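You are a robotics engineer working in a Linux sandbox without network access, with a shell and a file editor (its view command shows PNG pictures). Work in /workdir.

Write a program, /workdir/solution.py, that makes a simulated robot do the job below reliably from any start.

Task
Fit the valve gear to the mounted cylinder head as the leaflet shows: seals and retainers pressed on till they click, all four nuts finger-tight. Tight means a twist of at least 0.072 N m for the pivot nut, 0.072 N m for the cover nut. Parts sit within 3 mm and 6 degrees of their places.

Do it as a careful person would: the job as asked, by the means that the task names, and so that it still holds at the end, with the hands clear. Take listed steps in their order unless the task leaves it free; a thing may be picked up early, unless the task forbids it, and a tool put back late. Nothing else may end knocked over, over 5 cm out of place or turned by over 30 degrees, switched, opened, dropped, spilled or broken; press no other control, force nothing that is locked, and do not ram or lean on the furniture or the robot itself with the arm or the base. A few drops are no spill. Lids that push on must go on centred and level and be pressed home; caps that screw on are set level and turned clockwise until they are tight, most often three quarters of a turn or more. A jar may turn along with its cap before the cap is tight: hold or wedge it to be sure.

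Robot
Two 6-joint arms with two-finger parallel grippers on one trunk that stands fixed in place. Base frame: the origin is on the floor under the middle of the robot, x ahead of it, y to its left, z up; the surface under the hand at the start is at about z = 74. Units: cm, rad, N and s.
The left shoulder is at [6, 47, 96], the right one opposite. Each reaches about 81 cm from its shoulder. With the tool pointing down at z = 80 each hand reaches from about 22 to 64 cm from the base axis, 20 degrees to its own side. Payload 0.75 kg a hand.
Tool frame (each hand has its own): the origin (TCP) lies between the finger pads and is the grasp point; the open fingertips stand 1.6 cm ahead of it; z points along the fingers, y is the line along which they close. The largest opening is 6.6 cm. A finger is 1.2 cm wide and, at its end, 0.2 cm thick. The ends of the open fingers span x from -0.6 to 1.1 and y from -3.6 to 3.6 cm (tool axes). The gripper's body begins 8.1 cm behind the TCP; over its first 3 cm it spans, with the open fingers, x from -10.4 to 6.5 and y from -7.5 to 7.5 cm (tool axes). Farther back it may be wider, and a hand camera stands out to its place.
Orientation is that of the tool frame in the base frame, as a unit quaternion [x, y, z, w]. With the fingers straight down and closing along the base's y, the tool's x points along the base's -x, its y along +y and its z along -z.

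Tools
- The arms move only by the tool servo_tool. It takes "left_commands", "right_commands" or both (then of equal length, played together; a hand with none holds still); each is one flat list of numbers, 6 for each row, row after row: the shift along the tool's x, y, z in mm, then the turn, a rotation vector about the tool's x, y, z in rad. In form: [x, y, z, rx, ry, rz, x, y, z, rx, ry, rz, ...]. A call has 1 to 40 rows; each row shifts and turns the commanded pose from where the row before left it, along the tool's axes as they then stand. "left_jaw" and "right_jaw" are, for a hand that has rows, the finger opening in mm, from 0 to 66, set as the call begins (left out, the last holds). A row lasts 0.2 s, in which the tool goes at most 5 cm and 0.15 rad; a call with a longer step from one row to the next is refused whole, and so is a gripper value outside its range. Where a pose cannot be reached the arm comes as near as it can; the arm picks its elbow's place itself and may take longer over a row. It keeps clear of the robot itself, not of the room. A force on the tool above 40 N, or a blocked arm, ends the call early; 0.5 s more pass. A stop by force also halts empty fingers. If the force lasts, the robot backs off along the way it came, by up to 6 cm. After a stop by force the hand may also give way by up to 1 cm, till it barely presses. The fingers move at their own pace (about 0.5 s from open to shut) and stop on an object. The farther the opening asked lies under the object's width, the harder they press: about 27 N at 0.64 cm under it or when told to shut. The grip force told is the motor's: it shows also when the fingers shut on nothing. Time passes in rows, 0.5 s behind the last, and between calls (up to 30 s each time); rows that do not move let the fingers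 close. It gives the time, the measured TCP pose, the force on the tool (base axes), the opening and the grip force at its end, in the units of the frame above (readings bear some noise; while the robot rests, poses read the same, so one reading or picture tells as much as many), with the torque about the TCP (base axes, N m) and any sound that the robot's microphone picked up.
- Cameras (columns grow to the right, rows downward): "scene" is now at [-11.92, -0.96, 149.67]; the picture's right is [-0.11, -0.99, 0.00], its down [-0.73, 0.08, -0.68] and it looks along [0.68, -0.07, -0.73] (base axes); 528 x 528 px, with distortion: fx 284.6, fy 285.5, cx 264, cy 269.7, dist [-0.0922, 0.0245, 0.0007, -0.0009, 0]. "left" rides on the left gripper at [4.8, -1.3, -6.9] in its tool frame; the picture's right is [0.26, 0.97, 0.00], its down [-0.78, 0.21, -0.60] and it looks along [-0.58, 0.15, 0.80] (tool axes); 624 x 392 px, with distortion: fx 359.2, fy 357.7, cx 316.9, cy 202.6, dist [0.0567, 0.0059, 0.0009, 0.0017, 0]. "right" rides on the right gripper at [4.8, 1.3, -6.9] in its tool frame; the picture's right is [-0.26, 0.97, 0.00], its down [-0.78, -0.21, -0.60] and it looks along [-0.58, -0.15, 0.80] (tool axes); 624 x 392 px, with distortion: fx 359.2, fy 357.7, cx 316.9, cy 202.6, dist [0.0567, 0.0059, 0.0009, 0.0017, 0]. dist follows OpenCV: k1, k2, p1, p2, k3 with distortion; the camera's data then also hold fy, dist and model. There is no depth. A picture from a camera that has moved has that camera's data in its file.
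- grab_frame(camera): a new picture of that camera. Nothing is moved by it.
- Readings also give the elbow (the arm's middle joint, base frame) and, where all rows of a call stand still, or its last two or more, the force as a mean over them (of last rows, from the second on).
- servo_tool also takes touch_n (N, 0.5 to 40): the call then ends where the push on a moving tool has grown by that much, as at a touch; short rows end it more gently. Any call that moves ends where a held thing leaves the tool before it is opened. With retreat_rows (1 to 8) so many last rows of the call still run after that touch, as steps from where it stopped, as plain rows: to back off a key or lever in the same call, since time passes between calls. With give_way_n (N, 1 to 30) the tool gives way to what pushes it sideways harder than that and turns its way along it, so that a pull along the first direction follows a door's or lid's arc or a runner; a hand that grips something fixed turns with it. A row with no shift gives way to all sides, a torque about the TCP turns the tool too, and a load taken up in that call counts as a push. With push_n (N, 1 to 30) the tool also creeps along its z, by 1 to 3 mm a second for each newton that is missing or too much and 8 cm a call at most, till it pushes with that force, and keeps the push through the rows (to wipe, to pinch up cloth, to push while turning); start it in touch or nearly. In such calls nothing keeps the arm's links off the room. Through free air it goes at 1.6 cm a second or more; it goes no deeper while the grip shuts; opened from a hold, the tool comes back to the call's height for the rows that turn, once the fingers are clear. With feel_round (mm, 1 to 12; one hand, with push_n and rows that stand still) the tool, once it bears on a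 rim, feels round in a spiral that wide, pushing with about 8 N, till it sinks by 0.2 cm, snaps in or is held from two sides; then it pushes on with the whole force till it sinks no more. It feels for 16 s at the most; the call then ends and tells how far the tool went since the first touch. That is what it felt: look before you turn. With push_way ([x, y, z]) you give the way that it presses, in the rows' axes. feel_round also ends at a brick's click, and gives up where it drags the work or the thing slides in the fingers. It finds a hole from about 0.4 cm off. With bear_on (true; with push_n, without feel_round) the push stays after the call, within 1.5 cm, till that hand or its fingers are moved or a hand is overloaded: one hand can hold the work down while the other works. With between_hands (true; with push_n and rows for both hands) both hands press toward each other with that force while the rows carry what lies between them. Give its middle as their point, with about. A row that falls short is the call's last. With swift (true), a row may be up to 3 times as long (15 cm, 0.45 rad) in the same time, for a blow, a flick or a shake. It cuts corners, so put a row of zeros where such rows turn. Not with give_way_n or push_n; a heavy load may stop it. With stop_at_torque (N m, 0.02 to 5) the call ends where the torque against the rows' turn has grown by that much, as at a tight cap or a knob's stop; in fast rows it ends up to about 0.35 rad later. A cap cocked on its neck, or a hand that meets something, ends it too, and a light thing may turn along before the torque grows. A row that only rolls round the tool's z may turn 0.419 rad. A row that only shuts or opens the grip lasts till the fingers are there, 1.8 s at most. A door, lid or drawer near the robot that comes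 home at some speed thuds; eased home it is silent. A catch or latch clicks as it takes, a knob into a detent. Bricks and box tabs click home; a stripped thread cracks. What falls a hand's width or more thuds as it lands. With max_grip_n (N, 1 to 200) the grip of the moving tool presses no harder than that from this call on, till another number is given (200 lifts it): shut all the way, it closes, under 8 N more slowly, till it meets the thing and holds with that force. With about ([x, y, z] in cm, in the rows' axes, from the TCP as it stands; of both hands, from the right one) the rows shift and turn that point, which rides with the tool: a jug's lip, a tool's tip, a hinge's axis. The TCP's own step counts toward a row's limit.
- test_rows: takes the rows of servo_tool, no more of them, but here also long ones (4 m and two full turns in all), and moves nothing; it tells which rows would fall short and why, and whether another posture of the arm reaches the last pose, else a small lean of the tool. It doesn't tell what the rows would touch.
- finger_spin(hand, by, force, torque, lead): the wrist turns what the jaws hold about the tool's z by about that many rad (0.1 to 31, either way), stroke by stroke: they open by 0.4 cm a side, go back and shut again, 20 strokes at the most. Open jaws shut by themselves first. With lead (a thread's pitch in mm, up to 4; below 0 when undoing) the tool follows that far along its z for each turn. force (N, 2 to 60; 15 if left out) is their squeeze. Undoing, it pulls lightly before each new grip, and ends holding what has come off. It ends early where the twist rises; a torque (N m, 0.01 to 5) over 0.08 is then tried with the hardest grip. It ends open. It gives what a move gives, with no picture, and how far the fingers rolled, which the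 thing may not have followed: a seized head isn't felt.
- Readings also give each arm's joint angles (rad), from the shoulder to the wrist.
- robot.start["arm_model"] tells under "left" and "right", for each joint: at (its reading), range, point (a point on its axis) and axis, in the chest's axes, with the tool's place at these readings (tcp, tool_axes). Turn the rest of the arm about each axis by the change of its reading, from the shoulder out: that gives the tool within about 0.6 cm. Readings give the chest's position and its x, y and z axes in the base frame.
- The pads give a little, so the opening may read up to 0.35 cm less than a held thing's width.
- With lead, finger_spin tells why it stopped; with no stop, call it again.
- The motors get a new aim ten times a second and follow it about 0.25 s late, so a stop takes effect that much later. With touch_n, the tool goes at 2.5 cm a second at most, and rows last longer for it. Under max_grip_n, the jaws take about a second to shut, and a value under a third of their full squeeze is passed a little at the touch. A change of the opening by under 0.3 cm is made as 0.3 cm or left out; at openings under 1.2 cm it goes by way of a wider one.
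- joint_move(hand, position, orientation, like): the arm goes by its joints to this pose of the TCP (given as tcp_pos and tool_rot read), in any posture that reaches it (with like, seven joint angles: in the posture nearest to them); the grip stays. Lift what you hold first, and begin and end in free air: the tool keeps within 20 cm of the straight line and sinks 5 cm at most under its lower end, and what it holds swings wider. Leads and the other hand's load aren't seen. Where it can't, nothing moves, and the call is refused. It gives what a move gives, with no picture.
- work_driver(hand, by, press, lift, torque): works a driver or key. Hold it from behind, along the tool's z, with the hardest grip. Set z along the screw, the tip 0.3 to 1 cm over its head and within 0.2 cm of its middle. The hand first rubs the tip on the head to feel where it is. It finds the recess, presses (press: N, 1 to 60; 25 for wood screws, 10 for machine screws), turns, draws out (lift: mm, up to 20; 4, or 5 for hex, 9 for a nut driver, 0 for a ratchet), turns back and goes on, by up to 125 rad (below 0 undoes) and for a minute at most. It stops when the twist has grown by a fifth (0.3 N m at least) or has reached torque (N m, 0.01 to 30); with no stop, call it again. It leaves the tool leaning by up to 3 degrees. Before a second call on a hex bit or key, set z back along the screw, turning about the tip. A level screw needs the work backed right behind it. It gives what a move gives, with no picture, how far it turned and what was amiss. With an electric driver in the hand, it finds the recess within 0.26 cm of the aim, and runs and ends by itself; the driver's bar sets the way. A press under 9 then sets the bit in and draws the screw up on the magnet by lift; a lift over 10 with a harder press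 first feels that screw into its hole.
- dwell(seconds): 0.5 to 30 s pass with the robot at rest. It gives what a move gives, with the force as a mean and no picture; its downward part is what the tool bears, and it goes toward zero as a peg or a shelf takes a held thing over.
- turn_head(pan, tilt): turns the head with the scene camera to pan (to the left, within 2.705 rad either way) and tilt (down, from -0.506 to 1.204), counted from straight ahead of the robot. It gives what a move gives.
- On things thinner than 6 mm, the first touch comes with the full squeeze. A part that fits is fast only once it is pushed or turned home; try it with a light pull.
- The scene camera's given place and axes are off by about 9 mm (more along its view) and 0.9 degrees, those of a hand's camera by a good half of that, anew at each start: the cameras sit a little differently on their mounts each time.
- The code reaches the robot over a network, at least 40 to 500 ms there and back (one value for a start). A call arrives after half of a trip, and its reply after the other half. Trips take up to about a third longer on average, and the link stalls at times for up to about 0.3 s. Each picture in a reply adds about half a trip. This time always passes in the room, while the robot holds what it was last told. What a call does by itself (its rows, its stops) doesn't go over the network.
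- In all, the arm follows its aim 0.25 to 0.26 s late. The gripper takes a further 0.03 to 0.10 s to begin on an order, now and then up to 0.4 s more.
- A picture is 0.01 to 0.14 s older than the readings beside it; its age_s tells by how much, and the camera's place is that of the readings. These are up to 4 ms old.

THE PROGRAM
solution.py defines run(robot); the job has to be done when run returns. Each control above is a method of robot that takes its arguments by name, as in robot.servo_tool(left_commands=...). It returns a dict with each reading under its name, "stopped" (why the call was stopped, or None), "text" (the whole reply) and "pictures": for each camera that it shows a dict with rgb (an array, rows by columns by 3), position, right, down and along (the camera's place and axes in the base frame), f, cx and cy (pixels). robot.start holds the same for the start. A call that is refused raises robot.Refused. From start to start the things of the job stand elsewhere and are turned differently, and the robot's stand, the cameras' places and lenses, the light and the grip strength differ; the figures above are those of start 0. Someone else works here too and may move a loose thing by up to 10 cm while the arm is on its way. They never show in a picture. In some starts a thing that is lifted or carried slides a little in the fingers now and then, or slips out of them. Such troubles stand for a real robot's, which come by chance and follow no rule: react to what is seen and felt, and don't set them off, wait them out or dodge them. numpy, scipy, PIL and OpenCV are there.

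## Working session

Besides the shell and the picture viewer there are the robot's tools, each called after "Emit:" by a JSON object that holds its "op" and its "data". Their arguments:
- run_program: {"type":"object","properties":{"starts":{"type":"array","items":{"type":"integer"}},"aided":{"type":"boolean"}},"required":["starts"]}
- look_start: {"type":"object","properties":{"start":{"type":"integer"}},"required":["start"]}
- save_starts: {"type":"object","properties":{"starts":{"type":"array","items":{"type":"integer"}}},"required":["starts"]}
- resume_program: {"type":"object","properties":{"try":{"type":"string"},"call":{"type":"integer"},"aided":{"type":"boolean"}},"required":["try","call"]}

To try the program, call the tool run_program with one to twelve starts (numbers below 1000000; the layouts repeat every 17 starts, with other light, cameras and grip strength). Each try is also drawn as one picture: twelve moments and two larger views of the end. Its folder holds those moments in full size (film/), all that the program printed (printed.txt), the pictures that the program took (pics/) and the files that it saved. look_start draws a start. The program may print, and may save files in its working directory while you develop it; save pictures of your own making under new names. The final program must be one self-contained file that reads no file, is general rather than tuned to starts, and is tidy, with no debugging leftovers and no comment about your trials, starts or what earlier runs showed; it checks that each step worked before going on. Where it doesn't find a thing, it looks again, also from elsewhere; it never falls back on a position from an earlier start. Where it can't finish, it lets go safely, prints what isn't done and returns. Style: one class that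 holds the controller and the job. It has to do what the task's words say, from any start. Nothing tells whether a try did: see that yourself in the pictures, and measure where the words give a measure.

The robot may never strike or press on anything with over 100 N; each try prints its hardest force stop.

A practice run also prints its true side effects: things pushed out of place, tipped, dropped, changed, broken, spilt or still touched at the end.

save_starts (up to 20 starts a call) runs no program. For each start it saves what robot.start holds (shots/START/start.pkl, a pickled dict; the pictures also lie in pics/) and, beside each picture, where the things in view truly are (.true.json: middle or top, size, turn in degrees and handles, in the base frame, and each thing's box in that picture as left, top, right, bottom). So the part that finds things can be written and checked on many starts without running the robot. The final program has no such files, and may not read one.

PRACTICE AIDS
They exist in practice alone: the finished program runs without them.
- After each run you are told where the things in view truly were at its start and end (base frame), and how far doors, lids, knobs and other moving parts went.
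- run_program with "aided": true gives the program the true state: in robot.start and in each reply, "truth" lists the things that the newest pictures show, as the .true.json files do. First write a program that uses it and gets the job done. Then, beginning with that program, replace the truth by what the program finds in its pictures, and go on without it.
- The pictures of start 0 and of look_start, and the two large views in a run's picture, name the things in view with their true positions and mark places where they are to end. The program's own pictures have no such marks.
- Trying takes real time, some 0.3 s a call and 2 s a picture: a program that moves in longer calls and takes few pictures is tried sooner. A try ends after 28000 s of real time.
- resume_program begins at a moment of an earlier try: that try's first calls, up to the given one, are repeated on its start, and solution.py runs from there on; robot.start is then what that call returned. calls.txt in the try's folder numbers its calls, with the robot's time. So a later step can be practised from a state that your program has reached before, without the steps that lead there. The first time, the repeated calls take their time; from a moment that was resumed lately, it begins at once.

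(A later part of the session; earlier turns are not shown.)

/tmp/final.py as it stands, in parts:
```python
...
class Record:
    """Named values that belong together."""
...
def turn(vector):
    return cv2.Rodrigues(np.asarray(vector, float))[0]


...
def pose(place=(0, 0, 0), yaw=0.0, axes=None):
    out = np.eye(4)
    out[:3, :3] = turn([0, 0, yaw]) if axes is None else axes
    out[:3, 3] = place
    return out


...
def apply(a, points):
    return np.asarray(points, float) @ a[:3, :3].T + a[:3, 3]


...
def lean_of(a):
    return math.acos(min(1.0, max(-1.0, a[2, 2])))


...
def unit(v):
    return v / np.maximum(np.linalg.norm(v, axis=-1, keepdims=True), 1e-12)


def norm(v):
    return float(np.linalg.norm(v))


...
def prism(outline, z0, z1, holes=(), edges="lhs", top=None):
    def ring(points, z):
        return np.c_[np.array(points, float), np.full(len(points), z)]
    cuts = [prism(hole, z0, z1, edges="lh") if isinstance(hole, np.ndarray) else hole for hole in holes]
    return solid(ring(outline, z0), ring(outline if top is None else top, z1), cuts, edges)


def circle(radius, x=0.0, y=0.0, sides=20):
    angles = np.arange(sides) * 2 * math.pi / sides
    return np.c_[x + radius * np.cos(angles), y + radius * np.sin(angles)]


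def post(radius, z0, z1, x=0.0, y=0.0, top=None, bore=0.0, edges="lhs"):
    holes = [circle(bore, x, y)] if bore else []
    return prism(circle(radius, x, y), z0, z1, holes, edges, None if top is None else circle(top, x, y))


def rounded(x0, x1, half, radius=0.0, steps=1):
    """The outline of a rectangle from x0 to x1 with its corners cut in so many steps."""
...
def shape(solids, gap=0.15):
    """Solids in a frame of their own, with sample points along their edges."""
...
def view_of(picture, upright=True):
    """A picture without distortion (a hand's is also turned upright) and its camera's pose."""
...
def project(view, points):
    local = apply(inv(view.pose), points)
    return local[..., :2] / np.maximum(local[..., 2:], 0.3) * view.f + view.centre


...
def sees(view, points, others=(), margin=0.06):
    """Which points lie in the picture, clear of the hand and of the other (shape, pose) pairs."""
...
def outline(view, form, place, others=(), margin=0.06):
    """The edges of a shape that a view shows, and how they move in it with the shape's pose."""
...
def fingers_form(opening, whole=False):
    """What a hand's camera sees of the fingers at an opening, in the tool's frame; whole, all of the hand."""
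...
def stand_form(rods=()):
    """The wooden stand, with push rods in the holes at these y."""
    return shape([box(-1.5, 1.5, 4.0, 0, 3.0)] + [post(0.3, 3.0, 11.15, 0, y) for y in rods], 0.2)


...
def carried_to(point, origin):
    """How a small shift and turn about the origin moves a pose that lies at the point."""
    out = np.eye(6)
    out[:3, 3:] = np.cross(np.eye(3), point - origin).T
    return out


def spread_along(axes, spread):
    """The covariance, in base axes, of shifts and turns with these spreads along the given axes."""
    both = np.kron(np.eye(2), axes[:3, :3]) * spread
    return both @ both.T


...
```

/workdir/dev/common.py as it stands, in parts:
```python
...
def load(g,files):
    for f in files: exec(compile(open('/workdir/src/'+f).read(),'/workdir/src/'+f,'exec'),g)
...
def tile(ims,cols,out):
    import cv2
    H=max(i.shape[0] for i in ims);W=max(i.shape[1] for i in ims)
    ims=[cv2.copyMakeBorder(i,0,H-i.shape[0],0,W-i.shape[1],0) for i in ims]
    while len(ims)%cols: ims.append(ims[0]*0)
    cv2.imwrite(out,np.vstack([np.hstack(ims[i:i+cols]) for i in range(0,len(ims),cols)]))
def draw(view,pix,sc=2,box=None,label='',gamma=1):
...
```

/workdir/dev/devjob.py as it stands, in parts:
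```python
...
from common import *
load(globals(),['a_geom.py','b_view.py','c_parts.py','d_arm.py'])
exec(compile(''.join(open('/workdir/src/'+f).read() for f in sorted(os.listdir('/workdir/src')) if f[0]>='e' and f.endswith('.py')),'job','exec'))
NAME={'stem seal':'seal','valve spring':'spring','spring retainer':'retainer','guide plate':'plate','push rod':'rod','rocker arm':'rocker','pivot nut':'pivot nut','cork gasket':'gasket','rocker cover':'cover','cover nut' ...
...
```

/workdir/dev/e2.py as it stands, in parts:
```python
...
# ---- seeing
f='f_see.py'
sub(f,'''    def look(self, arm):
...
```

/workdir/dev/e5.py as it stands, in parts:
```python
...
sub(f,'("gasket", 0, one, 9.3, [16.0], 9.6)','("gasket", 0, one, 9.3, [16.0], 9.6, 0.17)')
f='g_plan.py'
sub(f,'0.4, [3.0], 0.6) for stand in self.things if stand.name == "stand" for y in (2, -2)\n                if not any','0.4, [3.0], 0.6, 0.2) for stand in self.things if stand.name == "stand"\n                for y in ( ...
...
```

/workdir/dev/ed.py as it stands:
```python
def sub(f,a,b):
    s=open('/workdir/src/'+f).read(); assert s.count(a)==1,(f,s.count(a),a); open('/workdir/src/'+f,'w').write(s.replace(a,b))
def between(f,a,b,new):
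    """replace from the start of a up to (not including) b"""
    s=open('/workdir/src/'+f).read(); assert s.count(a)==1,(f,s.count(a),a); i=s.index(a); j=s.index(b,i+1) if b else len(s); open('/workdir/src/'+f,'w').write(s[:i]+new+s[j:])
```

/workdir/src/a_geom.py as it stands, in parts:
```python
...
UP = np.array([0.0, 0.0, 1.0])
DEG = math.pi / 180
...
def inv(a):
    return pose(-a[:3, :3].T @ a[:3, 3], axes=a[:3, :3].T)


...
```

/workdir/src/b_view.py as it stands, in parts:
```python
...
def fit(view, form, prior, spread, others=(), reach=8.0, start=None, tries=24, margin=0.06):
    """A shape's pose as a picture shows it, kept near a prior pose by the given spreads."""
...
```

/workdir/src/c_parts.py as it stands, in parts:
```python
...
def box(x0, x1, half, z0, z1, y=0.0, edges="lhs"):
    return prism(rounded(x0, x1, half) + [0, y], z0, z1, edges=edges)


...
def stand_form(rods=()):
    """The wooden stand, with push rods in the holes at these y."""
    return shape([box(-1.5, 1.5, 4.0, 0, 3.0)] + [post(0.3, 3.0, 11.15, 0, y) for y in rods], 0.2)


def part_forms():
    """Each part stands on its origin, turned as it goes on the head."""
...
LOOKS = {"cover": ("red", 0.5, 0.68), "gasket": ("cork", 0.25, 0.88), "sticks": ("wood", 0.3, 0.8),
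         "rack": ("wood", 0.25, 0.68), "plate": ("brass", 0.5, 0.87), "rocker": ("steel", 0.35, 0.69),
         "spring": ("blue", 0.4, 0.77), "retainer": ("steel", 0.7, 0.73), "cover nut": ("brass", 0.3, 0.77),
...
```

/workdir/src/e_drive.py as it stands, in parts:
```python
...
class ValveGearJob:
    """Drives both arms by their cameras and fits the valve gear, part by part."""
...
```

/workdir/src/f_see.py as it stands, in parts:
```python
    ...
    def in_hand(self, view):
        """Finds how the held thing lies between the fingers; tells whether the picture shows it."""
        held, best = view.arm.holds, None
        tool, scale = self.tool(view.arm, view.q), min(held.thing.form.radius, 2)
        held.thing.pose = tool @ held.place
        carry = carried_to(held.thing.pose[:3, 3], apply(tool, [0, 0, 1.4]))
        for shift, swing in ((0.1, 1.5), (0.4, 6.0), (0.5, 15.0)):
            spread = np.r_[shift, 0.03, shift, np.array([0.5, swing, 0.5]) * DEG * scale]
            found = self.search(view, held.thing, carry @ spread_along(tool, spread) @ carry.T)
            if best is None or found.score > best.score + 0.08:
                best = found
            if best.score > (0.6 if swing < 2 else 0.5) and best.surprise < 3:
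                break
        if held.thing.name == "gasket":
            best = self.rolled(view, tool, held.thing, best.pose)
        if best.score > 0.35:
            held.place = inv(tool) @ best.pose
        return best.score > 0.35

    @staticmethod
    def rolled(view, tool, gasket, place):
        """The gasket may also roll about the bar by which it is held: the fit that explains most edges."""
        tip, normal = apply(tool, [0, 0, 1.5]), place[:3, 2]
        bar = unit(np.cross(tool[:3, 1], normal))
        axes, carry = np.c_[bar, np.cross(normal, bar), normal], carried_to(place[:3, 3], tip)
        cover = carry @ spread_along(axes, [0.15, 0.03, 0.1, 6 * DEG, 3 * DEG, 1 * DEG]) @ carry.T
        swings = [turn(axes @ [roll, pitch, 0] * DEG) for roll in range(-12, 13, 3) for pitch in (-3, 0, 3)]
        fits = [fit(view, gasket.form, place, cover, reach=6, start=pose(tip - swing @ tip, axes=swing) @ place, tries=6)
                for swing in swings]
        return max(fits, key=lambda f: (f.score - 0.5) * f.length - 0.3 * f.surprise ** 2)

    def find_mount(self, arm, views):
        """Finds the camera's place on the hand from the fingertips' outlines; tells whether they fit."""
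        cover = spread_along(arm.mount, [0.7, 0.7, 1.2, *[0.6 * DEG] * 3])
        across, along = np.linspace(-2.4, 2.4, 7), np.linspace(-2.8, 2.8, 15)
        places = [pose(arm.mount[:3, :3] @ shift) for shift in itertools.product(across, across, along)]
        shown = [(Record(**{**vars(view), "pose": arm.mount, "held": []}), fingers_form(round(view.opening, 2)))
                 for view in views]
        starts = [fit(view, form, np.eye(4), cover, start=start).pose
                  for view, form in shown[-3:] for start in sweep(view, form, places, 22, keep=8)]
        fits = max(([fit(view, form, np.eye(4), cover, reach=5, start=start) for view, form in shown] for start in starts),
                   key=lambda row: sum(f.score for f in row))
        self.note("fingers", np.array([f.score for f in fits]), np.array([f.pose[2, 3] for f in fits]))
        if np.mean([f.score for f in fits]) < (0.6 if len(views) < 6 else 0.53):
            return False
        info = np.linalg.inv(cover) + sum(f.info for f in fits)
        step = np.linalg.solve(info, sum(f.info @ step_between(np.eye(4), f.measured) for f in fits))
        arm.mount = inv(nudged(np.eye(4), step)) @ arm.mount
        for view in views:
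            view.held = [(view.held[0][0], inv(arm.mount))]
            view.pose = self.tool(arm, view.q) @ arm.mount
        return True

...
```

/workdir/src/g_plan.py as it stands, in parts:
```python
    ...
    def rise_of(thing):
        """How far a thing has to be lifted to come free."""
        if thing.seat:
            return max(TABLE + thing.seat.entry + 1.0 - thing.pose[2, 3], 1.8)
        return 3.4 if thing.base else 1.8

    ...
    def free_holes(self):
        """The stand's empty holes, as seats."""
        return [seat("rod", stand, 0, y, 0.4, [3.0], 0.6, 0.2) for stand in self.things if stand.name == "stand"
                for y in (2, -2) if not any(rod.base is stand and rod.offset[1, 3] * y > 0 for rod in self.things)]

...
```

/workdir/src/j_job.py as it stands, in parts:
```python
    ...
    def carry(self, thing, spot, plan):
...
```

View /tmp/m.png

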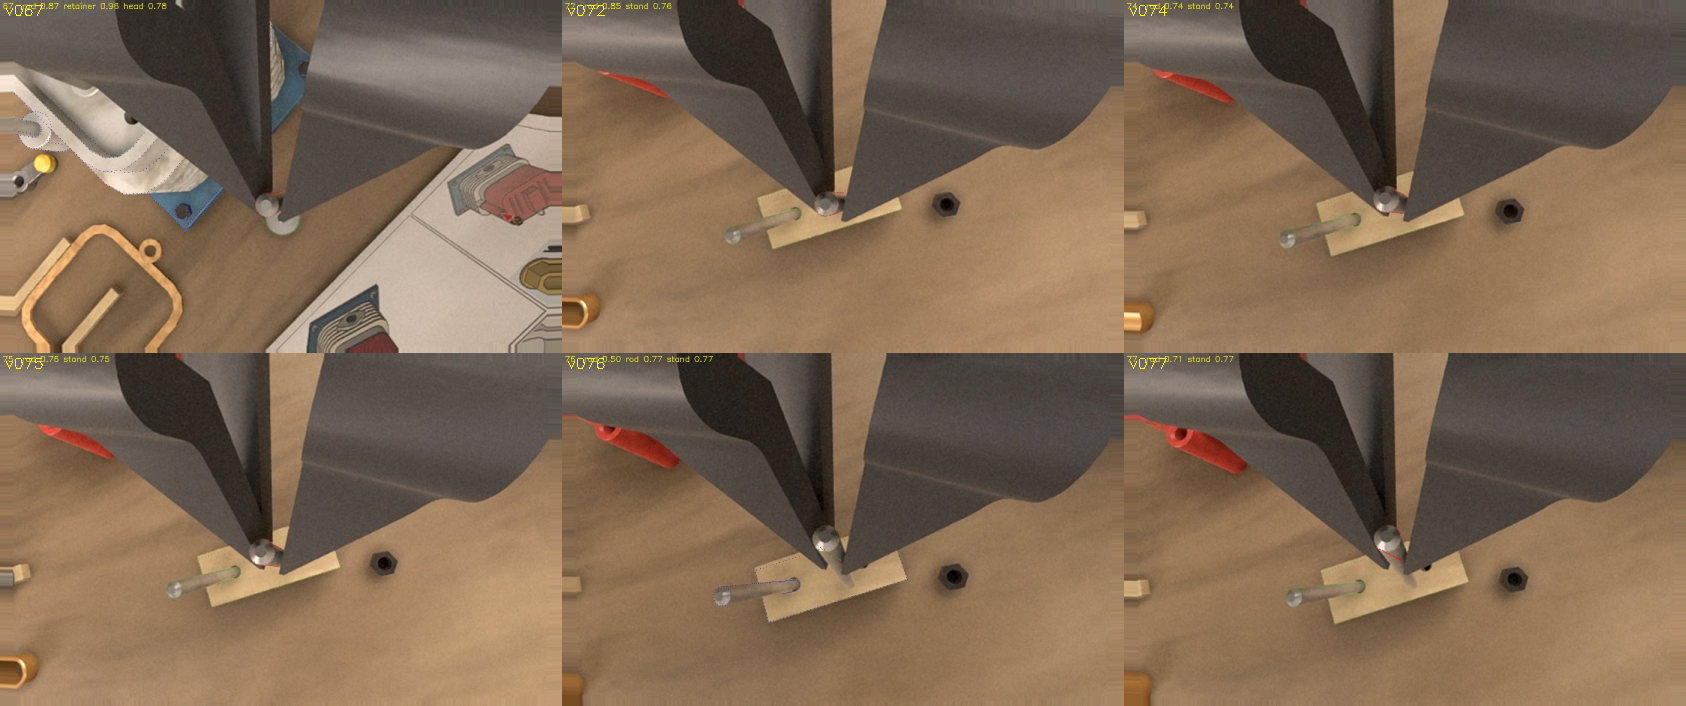

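```bash
cd /workdir; cat > /tmp/t5.py <<'E'
import sys; sys.path.insert(0,'/workdir/dev')
exec(open('/workdir/dev/devjob.py').read())
d=pickle.load(open('/workdir/runs/045_start72/v076.pkl','rb'))
for t in d['truth']:
    if t['name'] not in NAME or t['name']=='push rod': print({k:v for k,v in t.items() if k!='box'})
ims=[]
for run,k in (('72',86),('72',87),('72',76),('83',94),('83',95),('83',103),('83',105),('83',107),('83',111)):
    d=pickle.load(open('/workdir/runs/045_start%s/v%03d.pkl'%(run,k),'rb')); v=view_of(d['picture']); v.pose=d['pose']
    v.held=[(fingers_form(round(d['opening'],2)),inv(d['mount']))]
    P=[p for n,p in d['things'] if n=='stand'][0]
    row=[]
    for h in (2.8,3.0,3.2,3.4,3.6):
        form=shape([box(-1.5,1.5,4.0,0,h)],0.2)
        f=fit(v,form,P,[.4,.4,.5,.02,.02,.05],tries=60); row.append((h,round(f.score,2),round(f.pose[2,3]-74,2)))
    print(run,k,row)
    f=fit(v,stand_form(),P,[.4,.4,.5,.02,.02,.05],tries=60)
    im=draw(v,[outline(v,stand_form(),f.pose).pixels],2.5); c=(project(v,apply(f.pose,[0,0,2]))*2.5).astype(int); x0=int(np.clip(c[0]-280,0,im.shape[1]-560)); y0=int(np.clip(c[1]-220,0,im.shape[0]-440)); ims.append(im[y0:y0+440,x0:x0+560])
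tile(ims,3,'/tmp/m.png')
E
OMP_NUM_THREADS=1 python3 /tmp/t5.py
```

```text
{'name': 'push rod', 'centre': [40.5, 31.0, 79.8], 'size': [0.6, 0.6, 10.9], 'yaw': -90.0, 'tilt': 0, 'foot_top_z': [74.4, 85.3]}
{'name': 'push rod', 'centre': [40.2, 27.3, 82.8], 'size': [0.6, 0.6, 10.9], 'yaw': -87.0, 'tilt': 9, 'foot_top_z': [77.4, 88.2]}
{'name': 'bronze bush', 'centre': [38.5, 50.0, 74.6], 'size': [2.3, 2.3, 1.2], 'yaw': -90.0, 'tilt': 0, 'foot_top_z': [74.0, 75.2]}
{'name': 'thrust washer', 'centre': [45.5, 50.0, 74.9], 'size': [3.2, 3.2, 0.2], 'yaw': -90.0, 'tilt': 0, 'foot_top_z': [74.8, 75.0]}
{'name': 'orange banded socket', 'centre': [31.3, -45.5, 75.5], 'size': [2.1, 2.1, 3.0], 'yaw': -90.0, 'tilt': 0, 'foot_top_z': [74.0, 77.0]}
72 86 [(2.8, 0.87, np.float64(1.38)), (3.0, 0.88, np.float64(1.15)), (3.2, 0.89, np.float64(0.93)), (3.4, 0.89, np.float64(0.71)), (3.6, 0.89, np.float64(0.48))]
72 87 [(2.8, 0.87, np.float64(1.2)), (3.0, 0.87, np.float64(1.01)), (3.2, 0.87, np.float64(0.82)), (3.4, 0.87, np.float64(0.63)), (3.6, 0.87, np.float64(0.44))]
72 76 [(2.8, 0.8, np.float64(0.32)), (3.0, 0.8, np.float64(0.13)), (3.2, 0.81, np.float64(1.02)), (3.4, 0.81, np.float64(0.82)), (3.6, 0.81, np.float64(0.63))]
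83 94 [(2.8, 0.86, np.float64(1.93)), (3.0, 0.86, np.float64(1.74)), (3.2, 0.86, np.float64(1.54)), (3.4, 0.86, np.float64(1.34)), (3.6, 0.86, np.float64(1.15))]
83 95 [(2.8, 0.8, np.float64(1.57)), (3.0, 0.8, np.float64(1.38)), (3.2, 0.8, np.float64(1.18)), (3.4, 0.8, np.float64(0.98)), (3.6, 0.8, np.float64(0.8))]
83 103 [(2.8, 0.88, np.float64(1.74)), (3.0, 0.88, np.float64(1.55)), (3.2, 0.89, np.float64(1.38)), (3.4, 0.89, np.float64(1.22)), (3.6, 0.89, np.float64(1.01))]
83 105 [(2.8, 0.75, np.float64(1.66)), (3.0, 0.74, np.float64(1.47)), (3.2, 0.84, np.float64(1.22)), (3.4, 0.84, np.float64(1.03)), (3.6, 0.84, np.float64(0.83))]
83 107 [(2.8, 0.8, np.float64(1.59)), (3.0, 0.8, np.float64(1.39)), (3.2, 0.8, np.float64(1.19)), (3.4, 0.8, np.float64(0.98)), (3.6, 0.8, np.float64(0.8))]
83 111 [(2.8, 0.74, np.float64(0.42)), (3.0, 0.84, np.float64(1.58)), (3.2, 0.83, np.float64(1.36)), (3.4, 0.83, np.float64(1.15)), (3.6, 0.84, np.float64(0.93))]
```

View /tmp/m.png

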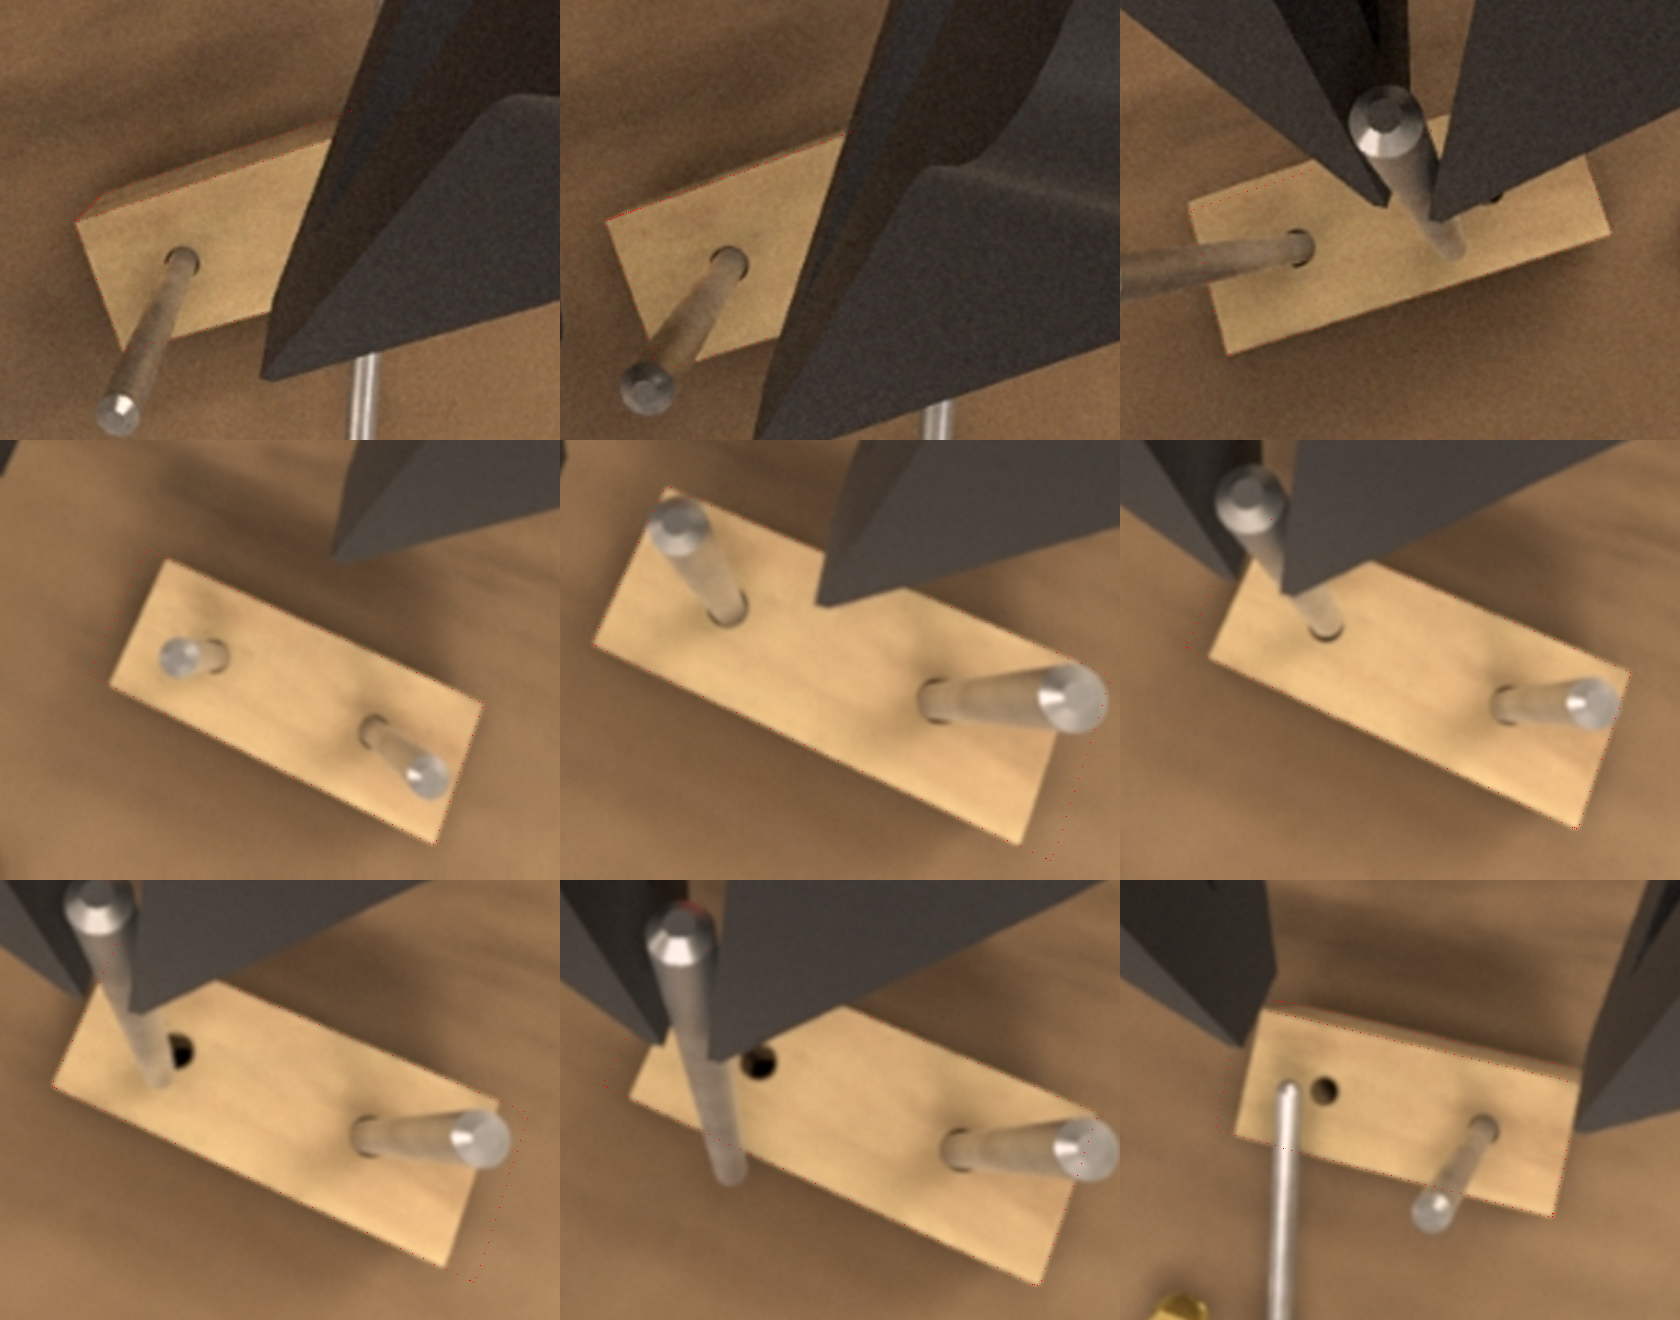

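```bash
cd /workdir; cat > /tmp/t6.py <<'E'
import sys; sys.path.insert(0,'/workdir/dev')
exec(open('/workdir/dev/devjob.py').read())
from scipy.optimize import minimize
V=[]
for run in ('69','70','72','73','75','77','81','82','83','84'):
    L=open('/workdir/runs/045_start%s/log.txt'%run).read().split('\n')
    ks=[int(l.split()[2][1:]) for l in L if ' stand score' in l and int(l.split()[7])>90]
    ks=sorted(set(ks))[:4]
    for k in ks:
        d=pickle.load(open('/workdir/runs/045_start%s/v%03d.pkl'%(run,k),'rb')); v=view_of(d['picture']); v.pose=d['pose']
        v.held=[(fingers_form(round(d['opening'],2)),inv(d['mount']))]
        P=[p for n,p in d['things'] if n=='stand']
        if P: V.append((v,P[0]))
# add far views
for run in ('69','70','72','73','75','77','81','82','83','84'):
    n=0
    for k in range(12,60):
        d=pickle.load(open('/workdir/runs/045_start%s/v%03d.pkl'%(run,k),'rb'))
        P=[p for n_,p in d['things'] if n_=='stand']
        if not P: continue
        v=view_of(d['picture']); v.pose=d['pose']; v.held=[(fingers_form(round(d['opening'],2)),inv(d['mount']))]
        ray=unit(P[0][:3,3]-v.pose[:3,3])
        if sees(v,apply(P[0],stand_form().corners)).all() and ray[2]>-.8 and norm(P[0][:3,3]-v.pose[:3,3])<38:
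            V.append((v,P[0])); n+=1
            if n>1: break
print(len(V))
def score(a,b,h):
    form=shape([box(-a,a,b,0,h)],0.2)
    return np.mean([fit(v,form,P,[.5,.5,.15,.01,.01,.05],tries=20).score for v,P in V])
x=[1.5,4.0,3.0]; print(x,score(*x))
x=[1.5,4.0,3.4]
for it in range(2):
    for i,step in ((0,.05),(1,.1),(2,.1)):
        r=[(round(x[i]+step*k,2),round(score(*[x[j]+step*k*(i==j) for j in range(3)]),3)) for k in range(-3,4)]
        x[i]=max(r,key=lambda t:t[1])[0]; print(i,[(a,float(b)) for a,b in r],flush=True)
E
time OMP_NUM_THREADS=1 python3 /tmp/t6.py; sed -n '/^def post/,/^def shape/p' src/*.py
```

```text
39
[1.5, 4.0, 3.0] 0.6739799024436159
0 [(1.35, 0.664), (1.4, 0.673), (1.45, 0.689), (1.5, 0.721), (1.55, 0.798), (1.6, 0.889), (1.65, 0.799)]
1 [(3.7, 0.816), (3.8, 0.824), (3.9, 0.836), (4.0, 0.889), (4.1, 0.832), (4.2, 0.814), (4.3, 0.795)]
2 [(3.1, 0.88), (3.2, 0.885), (3.3, 0.888), (3.4, 0.889), (3.5, 0.887), (3.6, 0.883), (3.7, 0.879)]
0 [(1.45, 0.689), (1.5, 0.721), (1.55, 0.798), (1.6, 0.889), (1.65, 0.799), (1.7, 0.703), (1.75, 0.698)]
1 [(3.7, 0.816), (3.8, 0.824), (3.9, 0.836), (4.0, 0.889), (4.1, 0.832), (4.2, 0.814), (4.3, 0.795)]
2 [(3.1, 0.88), (3.2, 0.885), (3.3, 0.888), (3.4, 0.889), (3.5, 0.887), (3.6, 0.883), (3.7, 0.879)]
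def post(radius, z0, z1, x=0.0, y=0.0, top=None, bore=0.0, edges="lhs"):
    holes = [circle(bore, x, y)] if bore else []
    return prism(circle(radius, x, y), z0, z1, holes, edges, None if top is None else circle(top, x, y))


def rounded(x0, x1, half, radius=0.0, steps=1):
    """The outline of a rectangle from x0 to x1 with its corners cut in so many steps."""
    points = []
    for quarter, (x, y) in enumerate(((x1 - radius, half - radius), (x0 + radius, half - radius),
                                      (x0 + radius, radius - half), (x1 - radius, radius - half))):
        angles = (quarter + np.linspace(0, 1, steps + 1 if radius else 1)) * math.pi / 2
        points += [(x + radius * math.cos(a), y + radius * math.sin(a)) for a in angles]
    return np.array(points)


def shape(solids, gap=0.15):
real	0m21.624s
user	0m22.354s
sys	0m0.661s
```

```bash
cd /workdir; python3 - <<'E'
import sys; sys.path.insert(0,'dev')
from ed import *
sub('c_parts.py','''    return shape([box(-1.5, 1.5, 4.0, 0, 3.0)] + [post(0.3, 3.0, 11.15, 0, y) for y in rods], 0.2)''',
'''    block = prism(rounded(-1.6, 1.6, 4.0), 0, 3.4, [circle(0.36, 0, y) for y in (2, -2)])
    return shape([block] + [post(0.3, 3.4, 11.15, 0, y) for y in rods], 0.2)''')
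sub('c_parts.py','''"rack": ("wood", 0.25, 0.68)''','''"rack": ("wood", 0.25, 0.78)''')
sub('g_plan.py','''0, y, 0.4, [3.0], 0.6, 0.2)''','''0, y, 0.4, [3.4], 0.6, 0.12)''')
sub('g_plan.py','''return 3.4 if thing.base else 1.8''','''return 4.0 if thing.base else 1.8''')
E
cat > /tmp/t7.py <<'E'
import sys; sys.path.insert(0,'/workdir/dev')
exec(open('/workdir/dev/devjob.py').read())
ROD=part_forms()['rod']; ims=[]
for run,k in (('83',103),('83',104),('83',105),('83',106),('83',107),('83',134),('83',136),('83',138),('72',71),('72',72),('72',74),('72',76),('72',77),('72',88),('72',93),('72',110),('72',112)):
    d=pickle.load(open('/workdir/runs/045_start%s/v%03d.pkl'%(run,k),'rb')); v=view_of(d['picture']); v.pose=d['pose']
    v.held=[(fingers_form(round(d['opening'],2)),inv(d['mount']))]
    tool=d['pose']@inv(d['mount']); place=tool@d['holds'][1]
    tip=apply(tool,[0,0,1.4]); carry=carried_to(place[:3,3],tip); axes=tool[:3,:3]
    cover=carry@spread_along(tool,[.1,.03,.1,.7*DEG,6*DEG,.7*DEG])@carry.T
    t=time.time()
    sw=[turn(axes[:,1]*a*DEG) for a in np.arange(-15,15.1,1.5)]
    fits=[fit(v,ROD,place,cover,reach=5,start=pose(tip-s@tip,axes=s)@place,tries=6) for s in sw]
    b=max(fits,key=lambda f:(f.score-.4)*f.length-.3*f.surprise**2)
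    tr=min([t for t in d['truth'] if t['name']=='push rod'],key=lambda t:norm(t['centre']-apply(place,[0,0,5.4])),default={'tilt':-1})
    print(run,k,'hold tilt',round(180-lean_of(d['holds'][1])/DEG),'was',round(lean_of(place)/DEG,1),'now',round(lean_of(b.pose)/DEG,1),'true',tr['tilt'],'score %.2f len %d sur %.1f'%(b.score,b.length,b.surprise),round(time.time()-t,1))
    P=[p for n,p in d['things'] if n=='stand'][0]; F=stand_form([2,-2][:0]); v2=Record(**vars(v)); v2.held=v.held+[(ROD,inv(v.pose)@b.pose)]
    f=fit(v2,F,P,[.4,.4,.1,.01,.01,.05],tries=60)
    im=draw(v,[outline(v,ROD,b.pose).pixels,outline(v2,F,f.pose).pixels],2.5); c=(project(v,apply(b.pose,[0,0,4]))*2.5).astype(int); x0=int(np.clip(c[0]-200,0,im.shape[1]-400)); y0=int(np.clip(c[1]-200,0,im.shape[0]-400)); ims.append(im[y0:y0+400,x0:x0+400])
tile(ims[:12],4,'/tmp/m.png')
E
OMP_NUM_THREADS=1 python3 /tmp/t7.py
```

```text
83 103 hold tilt 21 was 0.0 now 0.1 true 0 score 0.86 len 28 sur 0.1 0.1
83 104 hold tilt 21 was 0.7 now 0.7 true 1 score 0.83 len 28 sur 0.0 0.1
83 105 hold tilt 21 was 1.1 now 4.1 true 4 score 0.81 len 50 sur 2.5 0.1
83 106 hold tilt 21 was 1.5 now 3.8 true 4 score 0.80 len 51 sur 2.0 0.1
83 107 hold tilt 21 was 1.3 now 0.7 true 12 score 0.73 len 25 sur 0.8 0.1
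83 134 hold tilt 34 was 1.7 now 1.9 true 2 score 0.89 len 23 sur 0.3 0.1
83 136 hold tilt 33 was 0.5 now 3.0 true 3 score 0.86 len 23 sur 1.3 0.1
83 138 hold tilt 31 was 0.9 now 0.9 true 1 score 0.85 len 24 sur 0.1 0.1
72 71 hold tilt 35 was 1.4 now 1.4 true 1 score 0.92 len 23 sur 0.0 0.1
72 72 hold tilt 33 was 2.7 now 2.8 true 3 score 0.88 len 24 sur 0.7 0.1
72 74 hold tilt 30 was 4.1 now 4.4 true 5 score 0.74 len 26 sur 0.5 0.1
72 76 hold tilt 28 was 2.9 now 3.0 true 9 score 0.79 len 28 sur 0.6 0.1
72 77 hold tilt 28 was 2.8 now 2.8 true 9 score 0.72 len 35 sur 0.4 0.1
72 88 hold tilt 47 was 3.3 now 3.1 true 2 score 0.86 len 25 sur 0.1 0.1
72 93 hold tilt 47 was 0.9 now 0.8 true 0 score 0.85 len 24 sur 0.2 0.1
72 110 hold tilt 34 was 0.3 now 3.8 true 1 score 0.91 len 21 sur 1.1 0.1
72 112 hold tilt 34 was 0.1 now 0.1 true 0 score 0.92 len 20 sur 0.1 0.1
```

View /tmp/m.png

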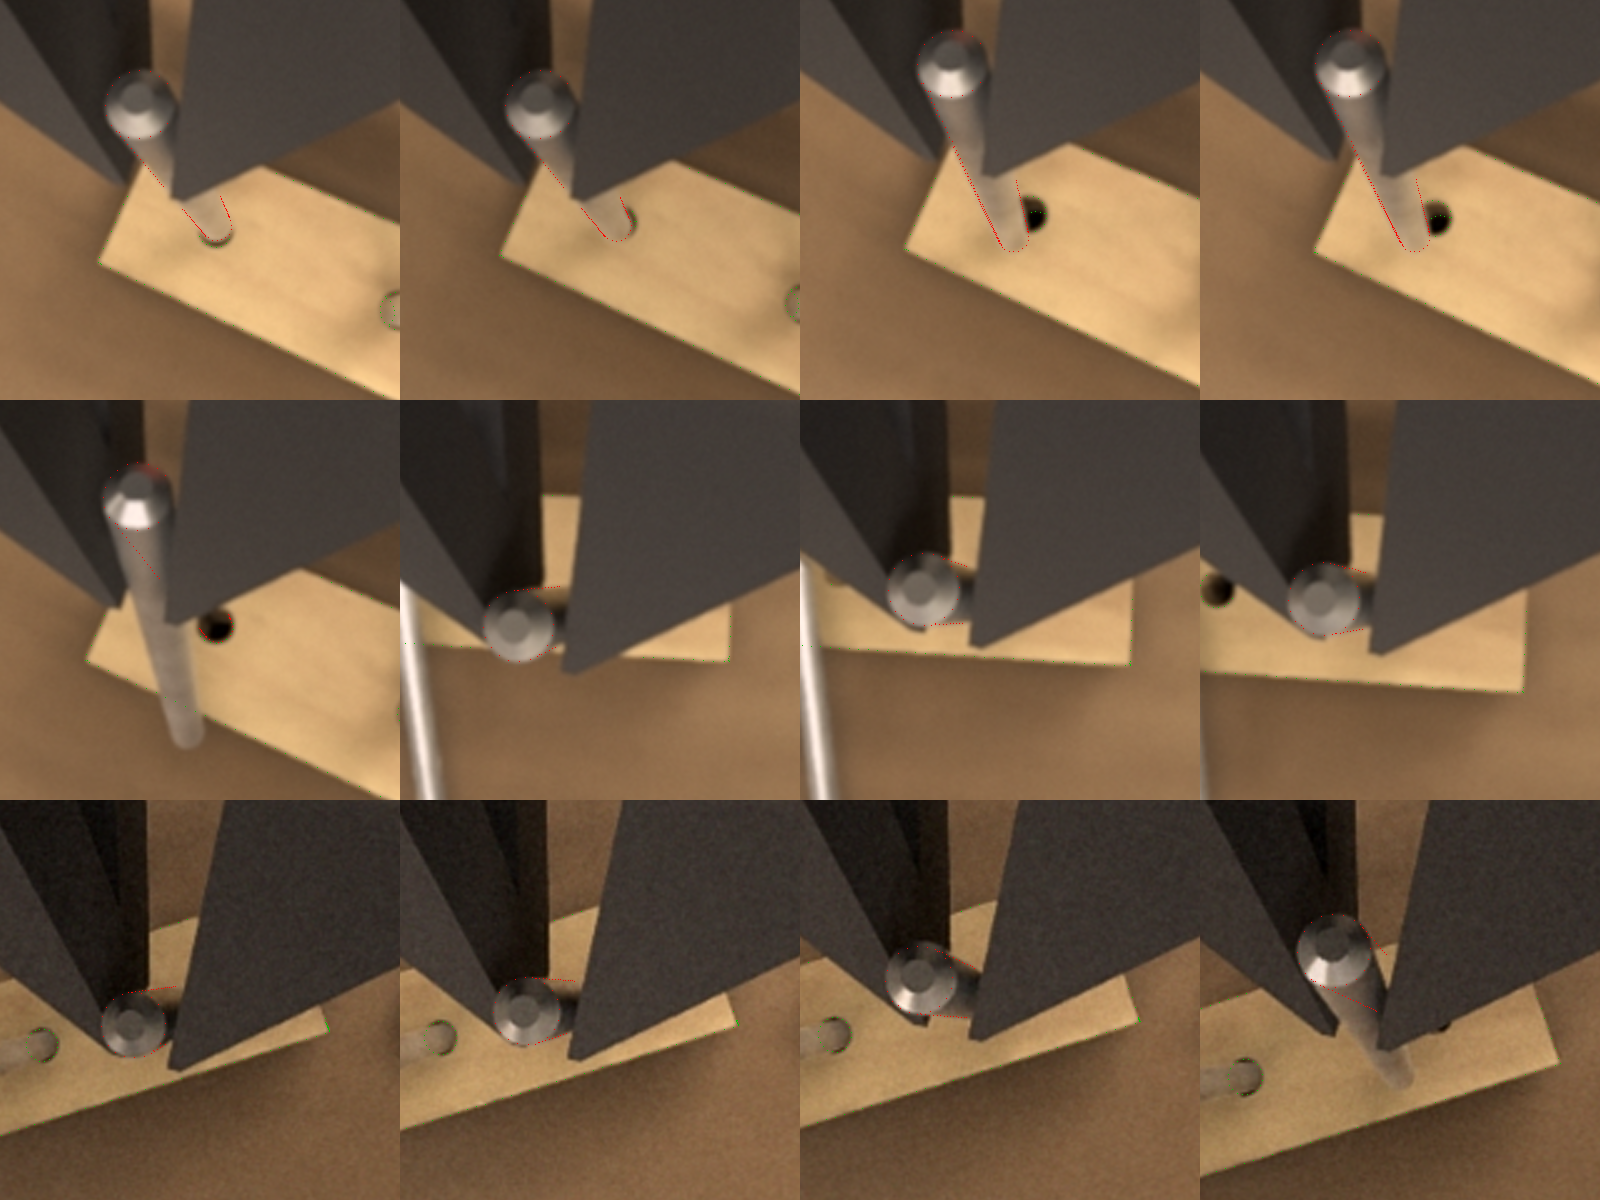

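```bash
cd /workdir; python3 - <<'E'
import sys; sys.path.insert(0,'dev')
from ed import *
sub('f_see.py','''            best = self.rolled(view, tool, held.thing, best.pose)
''','''            best = self.rolled(view, tool, held.thing, best.pose)
        if held.thing.name == "rod":
            best = self.swung(view, tool, held.thing, best)
''')
sub('f_see.py','''    def find_mount(self''','''    @staticmethod
    def swung(view, tool, rod, found):
        """A rod's foot may have swung aside while its top looks the same: the fit that explains clearly more edges."""
        top = apply(found.pose, 10.75 * UP)
        carry = carried_to(found.pose[:3, 3], top)
        cover = carry @ spread_along(tool, [0.15, 0.03, 0.15, 0.7 * DEG, 10 * DEG, 0.7 * DEG]) @ carry.T
        swings = [turn(tool[:3, 1] * angle * DEG) for angle in np.arange(-24, 24.1, 1.5)]
        fits = [fit(view, rod.form, found.pose, cover, reach=5, start=pose(top - swing @ top, axes=swing) @ found.pose, tries=6)
                for swing in swings]
        return max([found, *fits], key=lambda f: (f.score - 0.45) * f.length + 3 * (f is found))

    def find_mount(self''')
E
cat > /tmp/t7.py <<'E'
import sys; sys.path.insert(0,'/workdir/dev')
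exec(open('/workdir/dev/devjob.py').read())
ROD=part_forms()['rod']; n=0
for p in sorted(glob.glob('/workdir/runs/045_*/log.txt')):
  for k in sorted({int(l.split()[2][1:]) for l in open(p) if ' rod score' in l and l.split()[2][0]=='v'}):
    d=pickle.load(open(p[:-7]+'v%03d.pkl'%k,'rb'))
    if not d['holds'] or d['holds'][0]!='rod': continue
    v=view_of(d['picture']); v.pose=d['pose']
    v.held=[(fingers_form(round(d['opening'],2)),inv(d['mount']))]
    tool=d['pose']@inv(d['mount']); place=tool@d['holds'][1]
    f=fit(v,ROD,place,[.01,.01,.01,.001,.001,.001],reach=3)
    b=ValveGearJob.swung(v,tool,Record(form=ROD),f); n+=1
    tr=min([t for t in d['truth'] if t['name']=='push rod'],key=lambda t:norm(t['centre']-apply(place,[0,0,5.4])),default={'tilt':-1})
    if b is not f or abs(tr['tilt']-lean_of(place)/DEG)>2.5: print(p[-10:-8],k,'hold tilt',round(180-lean_of(d['holds'][1])/DEG),'was',round(lean_of(place)/DEG,1),'now',round(lean_of(b.pose)/DEG,1),'true',tr['tilt'],'score %.2f len %d (was %.2f %d)'%(b.score,b.length,f.score,f.length))
print(n)
E
OMP_NUM_THREADS=1 python3 /tmp/t7.py; grep -h 'PLAN rod' runs/045_start{69,70,73,75,77,81,82,84}/log.txt | cut -c1-100; grep -n 'stroke\|STROKES' runs/045_start84/log.txt | head -40 | cut -c1-150
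```

```text
69 88 hold tilt 19 was 15.6 now 15.7 true 16 score 0.84 len 37 (was 0.86 28)
72 76 hold tilt 28 was 2.9 now 8.9 true 9 score 0.80 len 36 (was 0.77 28)
72 77 hold tilt 28 was 2.8 now 8.4 true 9 score 0.83 len 36 (was 0.71 35)
76 90 hold tilt 31 was 0.6 now 10.5 true 1 score 0.62 len 29 (was 0.35 23)
76 92 hold tilt 32 was 2.6 now 2.6 true 0 score 0.44 len 22 (was 0.44 22)
76 93 hold tilt 37 was 5.7 now 5.7 true 1 score 0.75 len 20 (was 0.75 20)
76 98 hold tilt 48 was 10.9 now 10.9 true 2 score 0.46 len 11 (was 0.46 11)
76 99 hold tilt 48 was 0.5 now 0.5 true 13 score 0.45 len 11 (was 0.45 11)
76 100 hold tilt 48 was 0.5 now 0.5 true 14 score 0.41 len 11 (was 0.41 11)
76 101 hold tilt 47 was 0.9 now 0.9 true 14 score 0.51 len 10 (was 0.51 10)
76 102 hold tilt 47 was 0.7 now 0.7 true 14 score 0.62 len 11 (was 0.62 11)
76 103 hold tilt 48 was 1.2 now 1.2 true 14 score 0.54 len 11 (was 0.54 11)
76 104 hold tilt 48 was 0.5 now 0.5 true 17 score 0.51 len 9 (was 0.51 9)
82 166 hold tilt 19 was 8.4 now 12.9 true 14 score 0.72 len 43 (was 0.43 33)
82 167 hold tilt 19 was 8.8 now 14.1 true 14 score 0.73 len 51 (was 0.52 32)
82 168 hold tilt 19 was 1.3 now 19.0 true 20 score 0.70 len 60 (was 0.39 31)
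82 183 hold tilt 73 was 3.4 now 3.4 true 177 score 0.71 len 21 (was 0.71 21)
82 184 hold tilt 70 was 3.1 now 3.1 true 178 score 0.74 len 22 (was 0.74 22)
82 185 hold tilt 69 was 1.3 now 1.3 true 177 score 0.73 len 22 (was 0.73 22)
82 186 hold tilt 69 was 1.5 now 1.5 true 176 score 0.72 len 22 (was 0.72 22)
82 187 hold tilt 69 was 0.8 now 0.8 true 173 score 0.75 len 22 (was 0.75 22)
82 188 hold tilt 69 was 0.2 now 0.2 true 173 score 0.69 len 22 (was 0.69 22)
82 189 hold tilt 69 was 0.5 now 0.5 true 173 score 0.76 len 22 (was 0.76 22)
82 190 hold tilt 69 was 0.1 now 0.1 true 172 score 0.70 len 22 (was 0.70 22)
82 191 hold tilt 70 was 0.3 now 0.3 true 172 score 0.76 len 22 (was 0.76 22)
82 192 hold tilt 69 was 0.4 now 0.4 true 172 score 0.70 len 22 (was 0.70 22)
82 193 hold tilt 70 was 0.4 now 0.4 true 172 score 0.74 len 22 (was 0.74 22)
82 194 hold tilt 70 was 0.5 now 0.5 true 171 score 0.71 len 23 (was 0.71 23)
82 208 hold tilt 78 was 3.9 now 3.9 true 173 score 0.78 len 35 (was 0.78 35)
82 209 hold tilt 79 was 1.0 now 1.0 true 177 score 0.64 len 35 (was 0.64 35)
82 210 hold tilt 77 was 1.9 now 1.9 true 179 score 0.82 len 35 (was 0.82 35)
82 213 hold tilt 9 was 1.5 now 1.5 true 178 score 0.81 len 50 (was 0.81 50)
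82 214 hold tilt 9 was 41.1 now 41.1 true 139 score 0.80 len 49 (was 0.80 49)
82 215 hold tilt 9 was 0.2 now 0.2 true 180 score 0.79 len 49 (was 0.79 49)
82 216 hold tilt 9 was 25.9 now 25.9 true 154 score 0.67 len 50 (was 0.67 50)
82 217 hold tilt 9 was 25.9 now 25.9 true 154 score 0.70 len 49 (was 0.70 49)
82 218 hold tilt 9 was 0.2 now 0.2 true 180 score 0.67 len 49 (was 0.67 49)
82 219 hold tilt 9 was 0.8 now 0.8 true 179 score 0.67 len 49 (was 0.67 49)
82 220 hold tilt 10 was 0.9 now 0.9 true 179 score 0.59 len 44 (was 0.59 44)
82 223 hold tilt 16 was 0.2 now 0.3 true 180 score 0.71 len 37 (was 0.71 37)
82 224 hold tilt 16 was 0.7 now 0.7 true 179 score 0.78 len 36 (was 0.78 36)
82 225 hold tilt 16 was 0.8 now 0.8 true 179 score 0.73 len 37 (was 0.73 37)
82 226 hold tilt 17 was 2.2 now 2.2 true 179 score 0.72 len 31 (was 0.72 31)
83 105 hold tilt 21 was 1.1 now 4.1 true 4 score 0.81 len 50 (was 0.65 28)
83 106 hold tilt 21 was 1.5 now 3.8 true 4 score 0.80 len 51 (was 0.69 27)
83 107 hold tilt 21 was 1.3 now 11.7 true 12 score 0.71 len 57 (was 0.60 26)
83 136 hold tilt 33 was 0.5 now 0.5 true 3 score 0.75 len 23 (was 0.75 23)
278
783 #368 PLAN rod [40.89 45.77] left t10 B c0.5 at[0. 0.] h180>-150 
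850 #402 PLAN rod [40.89 41.75] left t0 A c0.6 at[0. 0.] h-80>20 
880 #404 PLAN rod [45.13 25.9 ] left t40 B c2.4 at[0. 0.] h170>0 
972 #445 PLAN rod [45.15 21.88] left t40 B c2.8 at[0. 0.] h-170>-60 
752 #299 PLAN rod [35.99 15.48] right t35 B c1.7 at[0. 0.] h90>110 
861 #338 PLAN rod [35.96 11.48] right t25 B c0.7 at[0. 0.] h40>120 
939 #365 PLAN rod [40.17 16.21] right t40 B c3.5 at[0. 0.] h40>0 
1026 #407 PLAN rod [40.17 12.22] right t35 B c1.3 at[0. 0.] h50>110 
618 #282 PLAN rod [45.44 21.19] left t40 B c3.9 at[0. 0.] h-170>-49 
706 #316 PLAN rod [45.46 17.57] right t50 B c4.0 at[0. 0.] h51>1 
718 #330 PLAN rod [40.07 30.93] left t35 B c1.1 at[0. 0.] h159>-110 
800 #373 PLAN rod [39.72 27.01] left t25 B c1.3 at[0. 0.] h160>-80 
1800 #634 PLAN rod [40.15  6.21] right t25 B c0.9 at[0. 0.] h81>110 
1918 #686 PLAN rod [32.91  9.13] right t75 B c6.6 at[0. 0.] h115>110 
2127 #776 PLAN rod [51.22 -0.62] left t75 A c8.1 at[0. 0.] h91>-109 STAGE [40.18  2.21]
2407 #852 PLAN rod [40.18  2.21] right t15 B c0.5 at[0. 0.] h40>130 
689 #309 PLAN rod [45.64 21.76] left t40 B c3.7 at[0. 0.] h-169>-49 
784 #353 PLAN rod [45.75 17.76] left t45 B c4.6 at[0. 0.] h81>-59 
394:1119 #529 STROKES right [40.   72.14 12.14] 0
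396:1133 #536    stroke 0 [1.34 1.34] 13.64 0.0 [2.3 1.  0.4]
397:1204 #570    stroke 6 [1.34 1.34] 13.52 0.0 [5.7 7.8 0. ]
398:1272 #600    stroke 12 [1.34 1.34] 13.39 0.0 [-6.2 -7.7 -0.8]
399:1339 #629    stroke 18 [1.34 1.34] 13.27 0.0 [-5.6 -6.2 -1.3]
400:1402 #654    stroke 24 [1.34 1.34] 13.14 0.0 [-6.1 -8.2 -0.9]
401:1469 #683    stroke 30 [1.34 1.34] 13.05 0.0 [ 0.5  0.3 -0.6]
402:1522 #704    stroke 35 [1.38 1.5 ] 13.05 0.0 [-5.6 -7.3 -1.3]
403:1536 #711    stroke 36 [1.47 1.34 1.38 1.5  1.5 ] 13.05 0.0 [-4.3 -5.9 -0.7]
423:1583 #740 STROKES left [ 45.   -14.85 -74.85] 0
425:1601 #748    stroke 0 [1.34 1.34] 13.63 0.0 [10.7 -8.   2.1]
426:1671 #775    stroke 6 [1.34 1.34] 13.52 0.0 [-4.8  4.8 -1.1]
427:1742 #803    stroke 12 [1.34 1.34] 13.39 0.0 [-1.3  1.3 -0.7]
428:1810 #828    stroke 18 [1.34 1.34] 13.27 0.0 [-2.5  2.  -0.9]
429:1887 #860    stroke 24 [1.73 1.54] 13.14 0.0 [-9.2  7.1 -0.9]
430:1964 #895    stroke 30 [1.34 1.34] 13.05 0.1 [-8.5  7.1 -1. ]
431:2036 #923    stroke 36 [1.34 1.34] 13.05 0.1 [-7.4  5.4 -0.5]
432:2060 #932    stroke 38 [1.54 1.34] 13.05 0.1 [ 2.7 -1.8  2.1]
433:2076 #939    stroke 39 [1.34 1.47 1.54 1.47 1.34] 13.05 0.1 [ 0.1 -0.8 -0.1]
```

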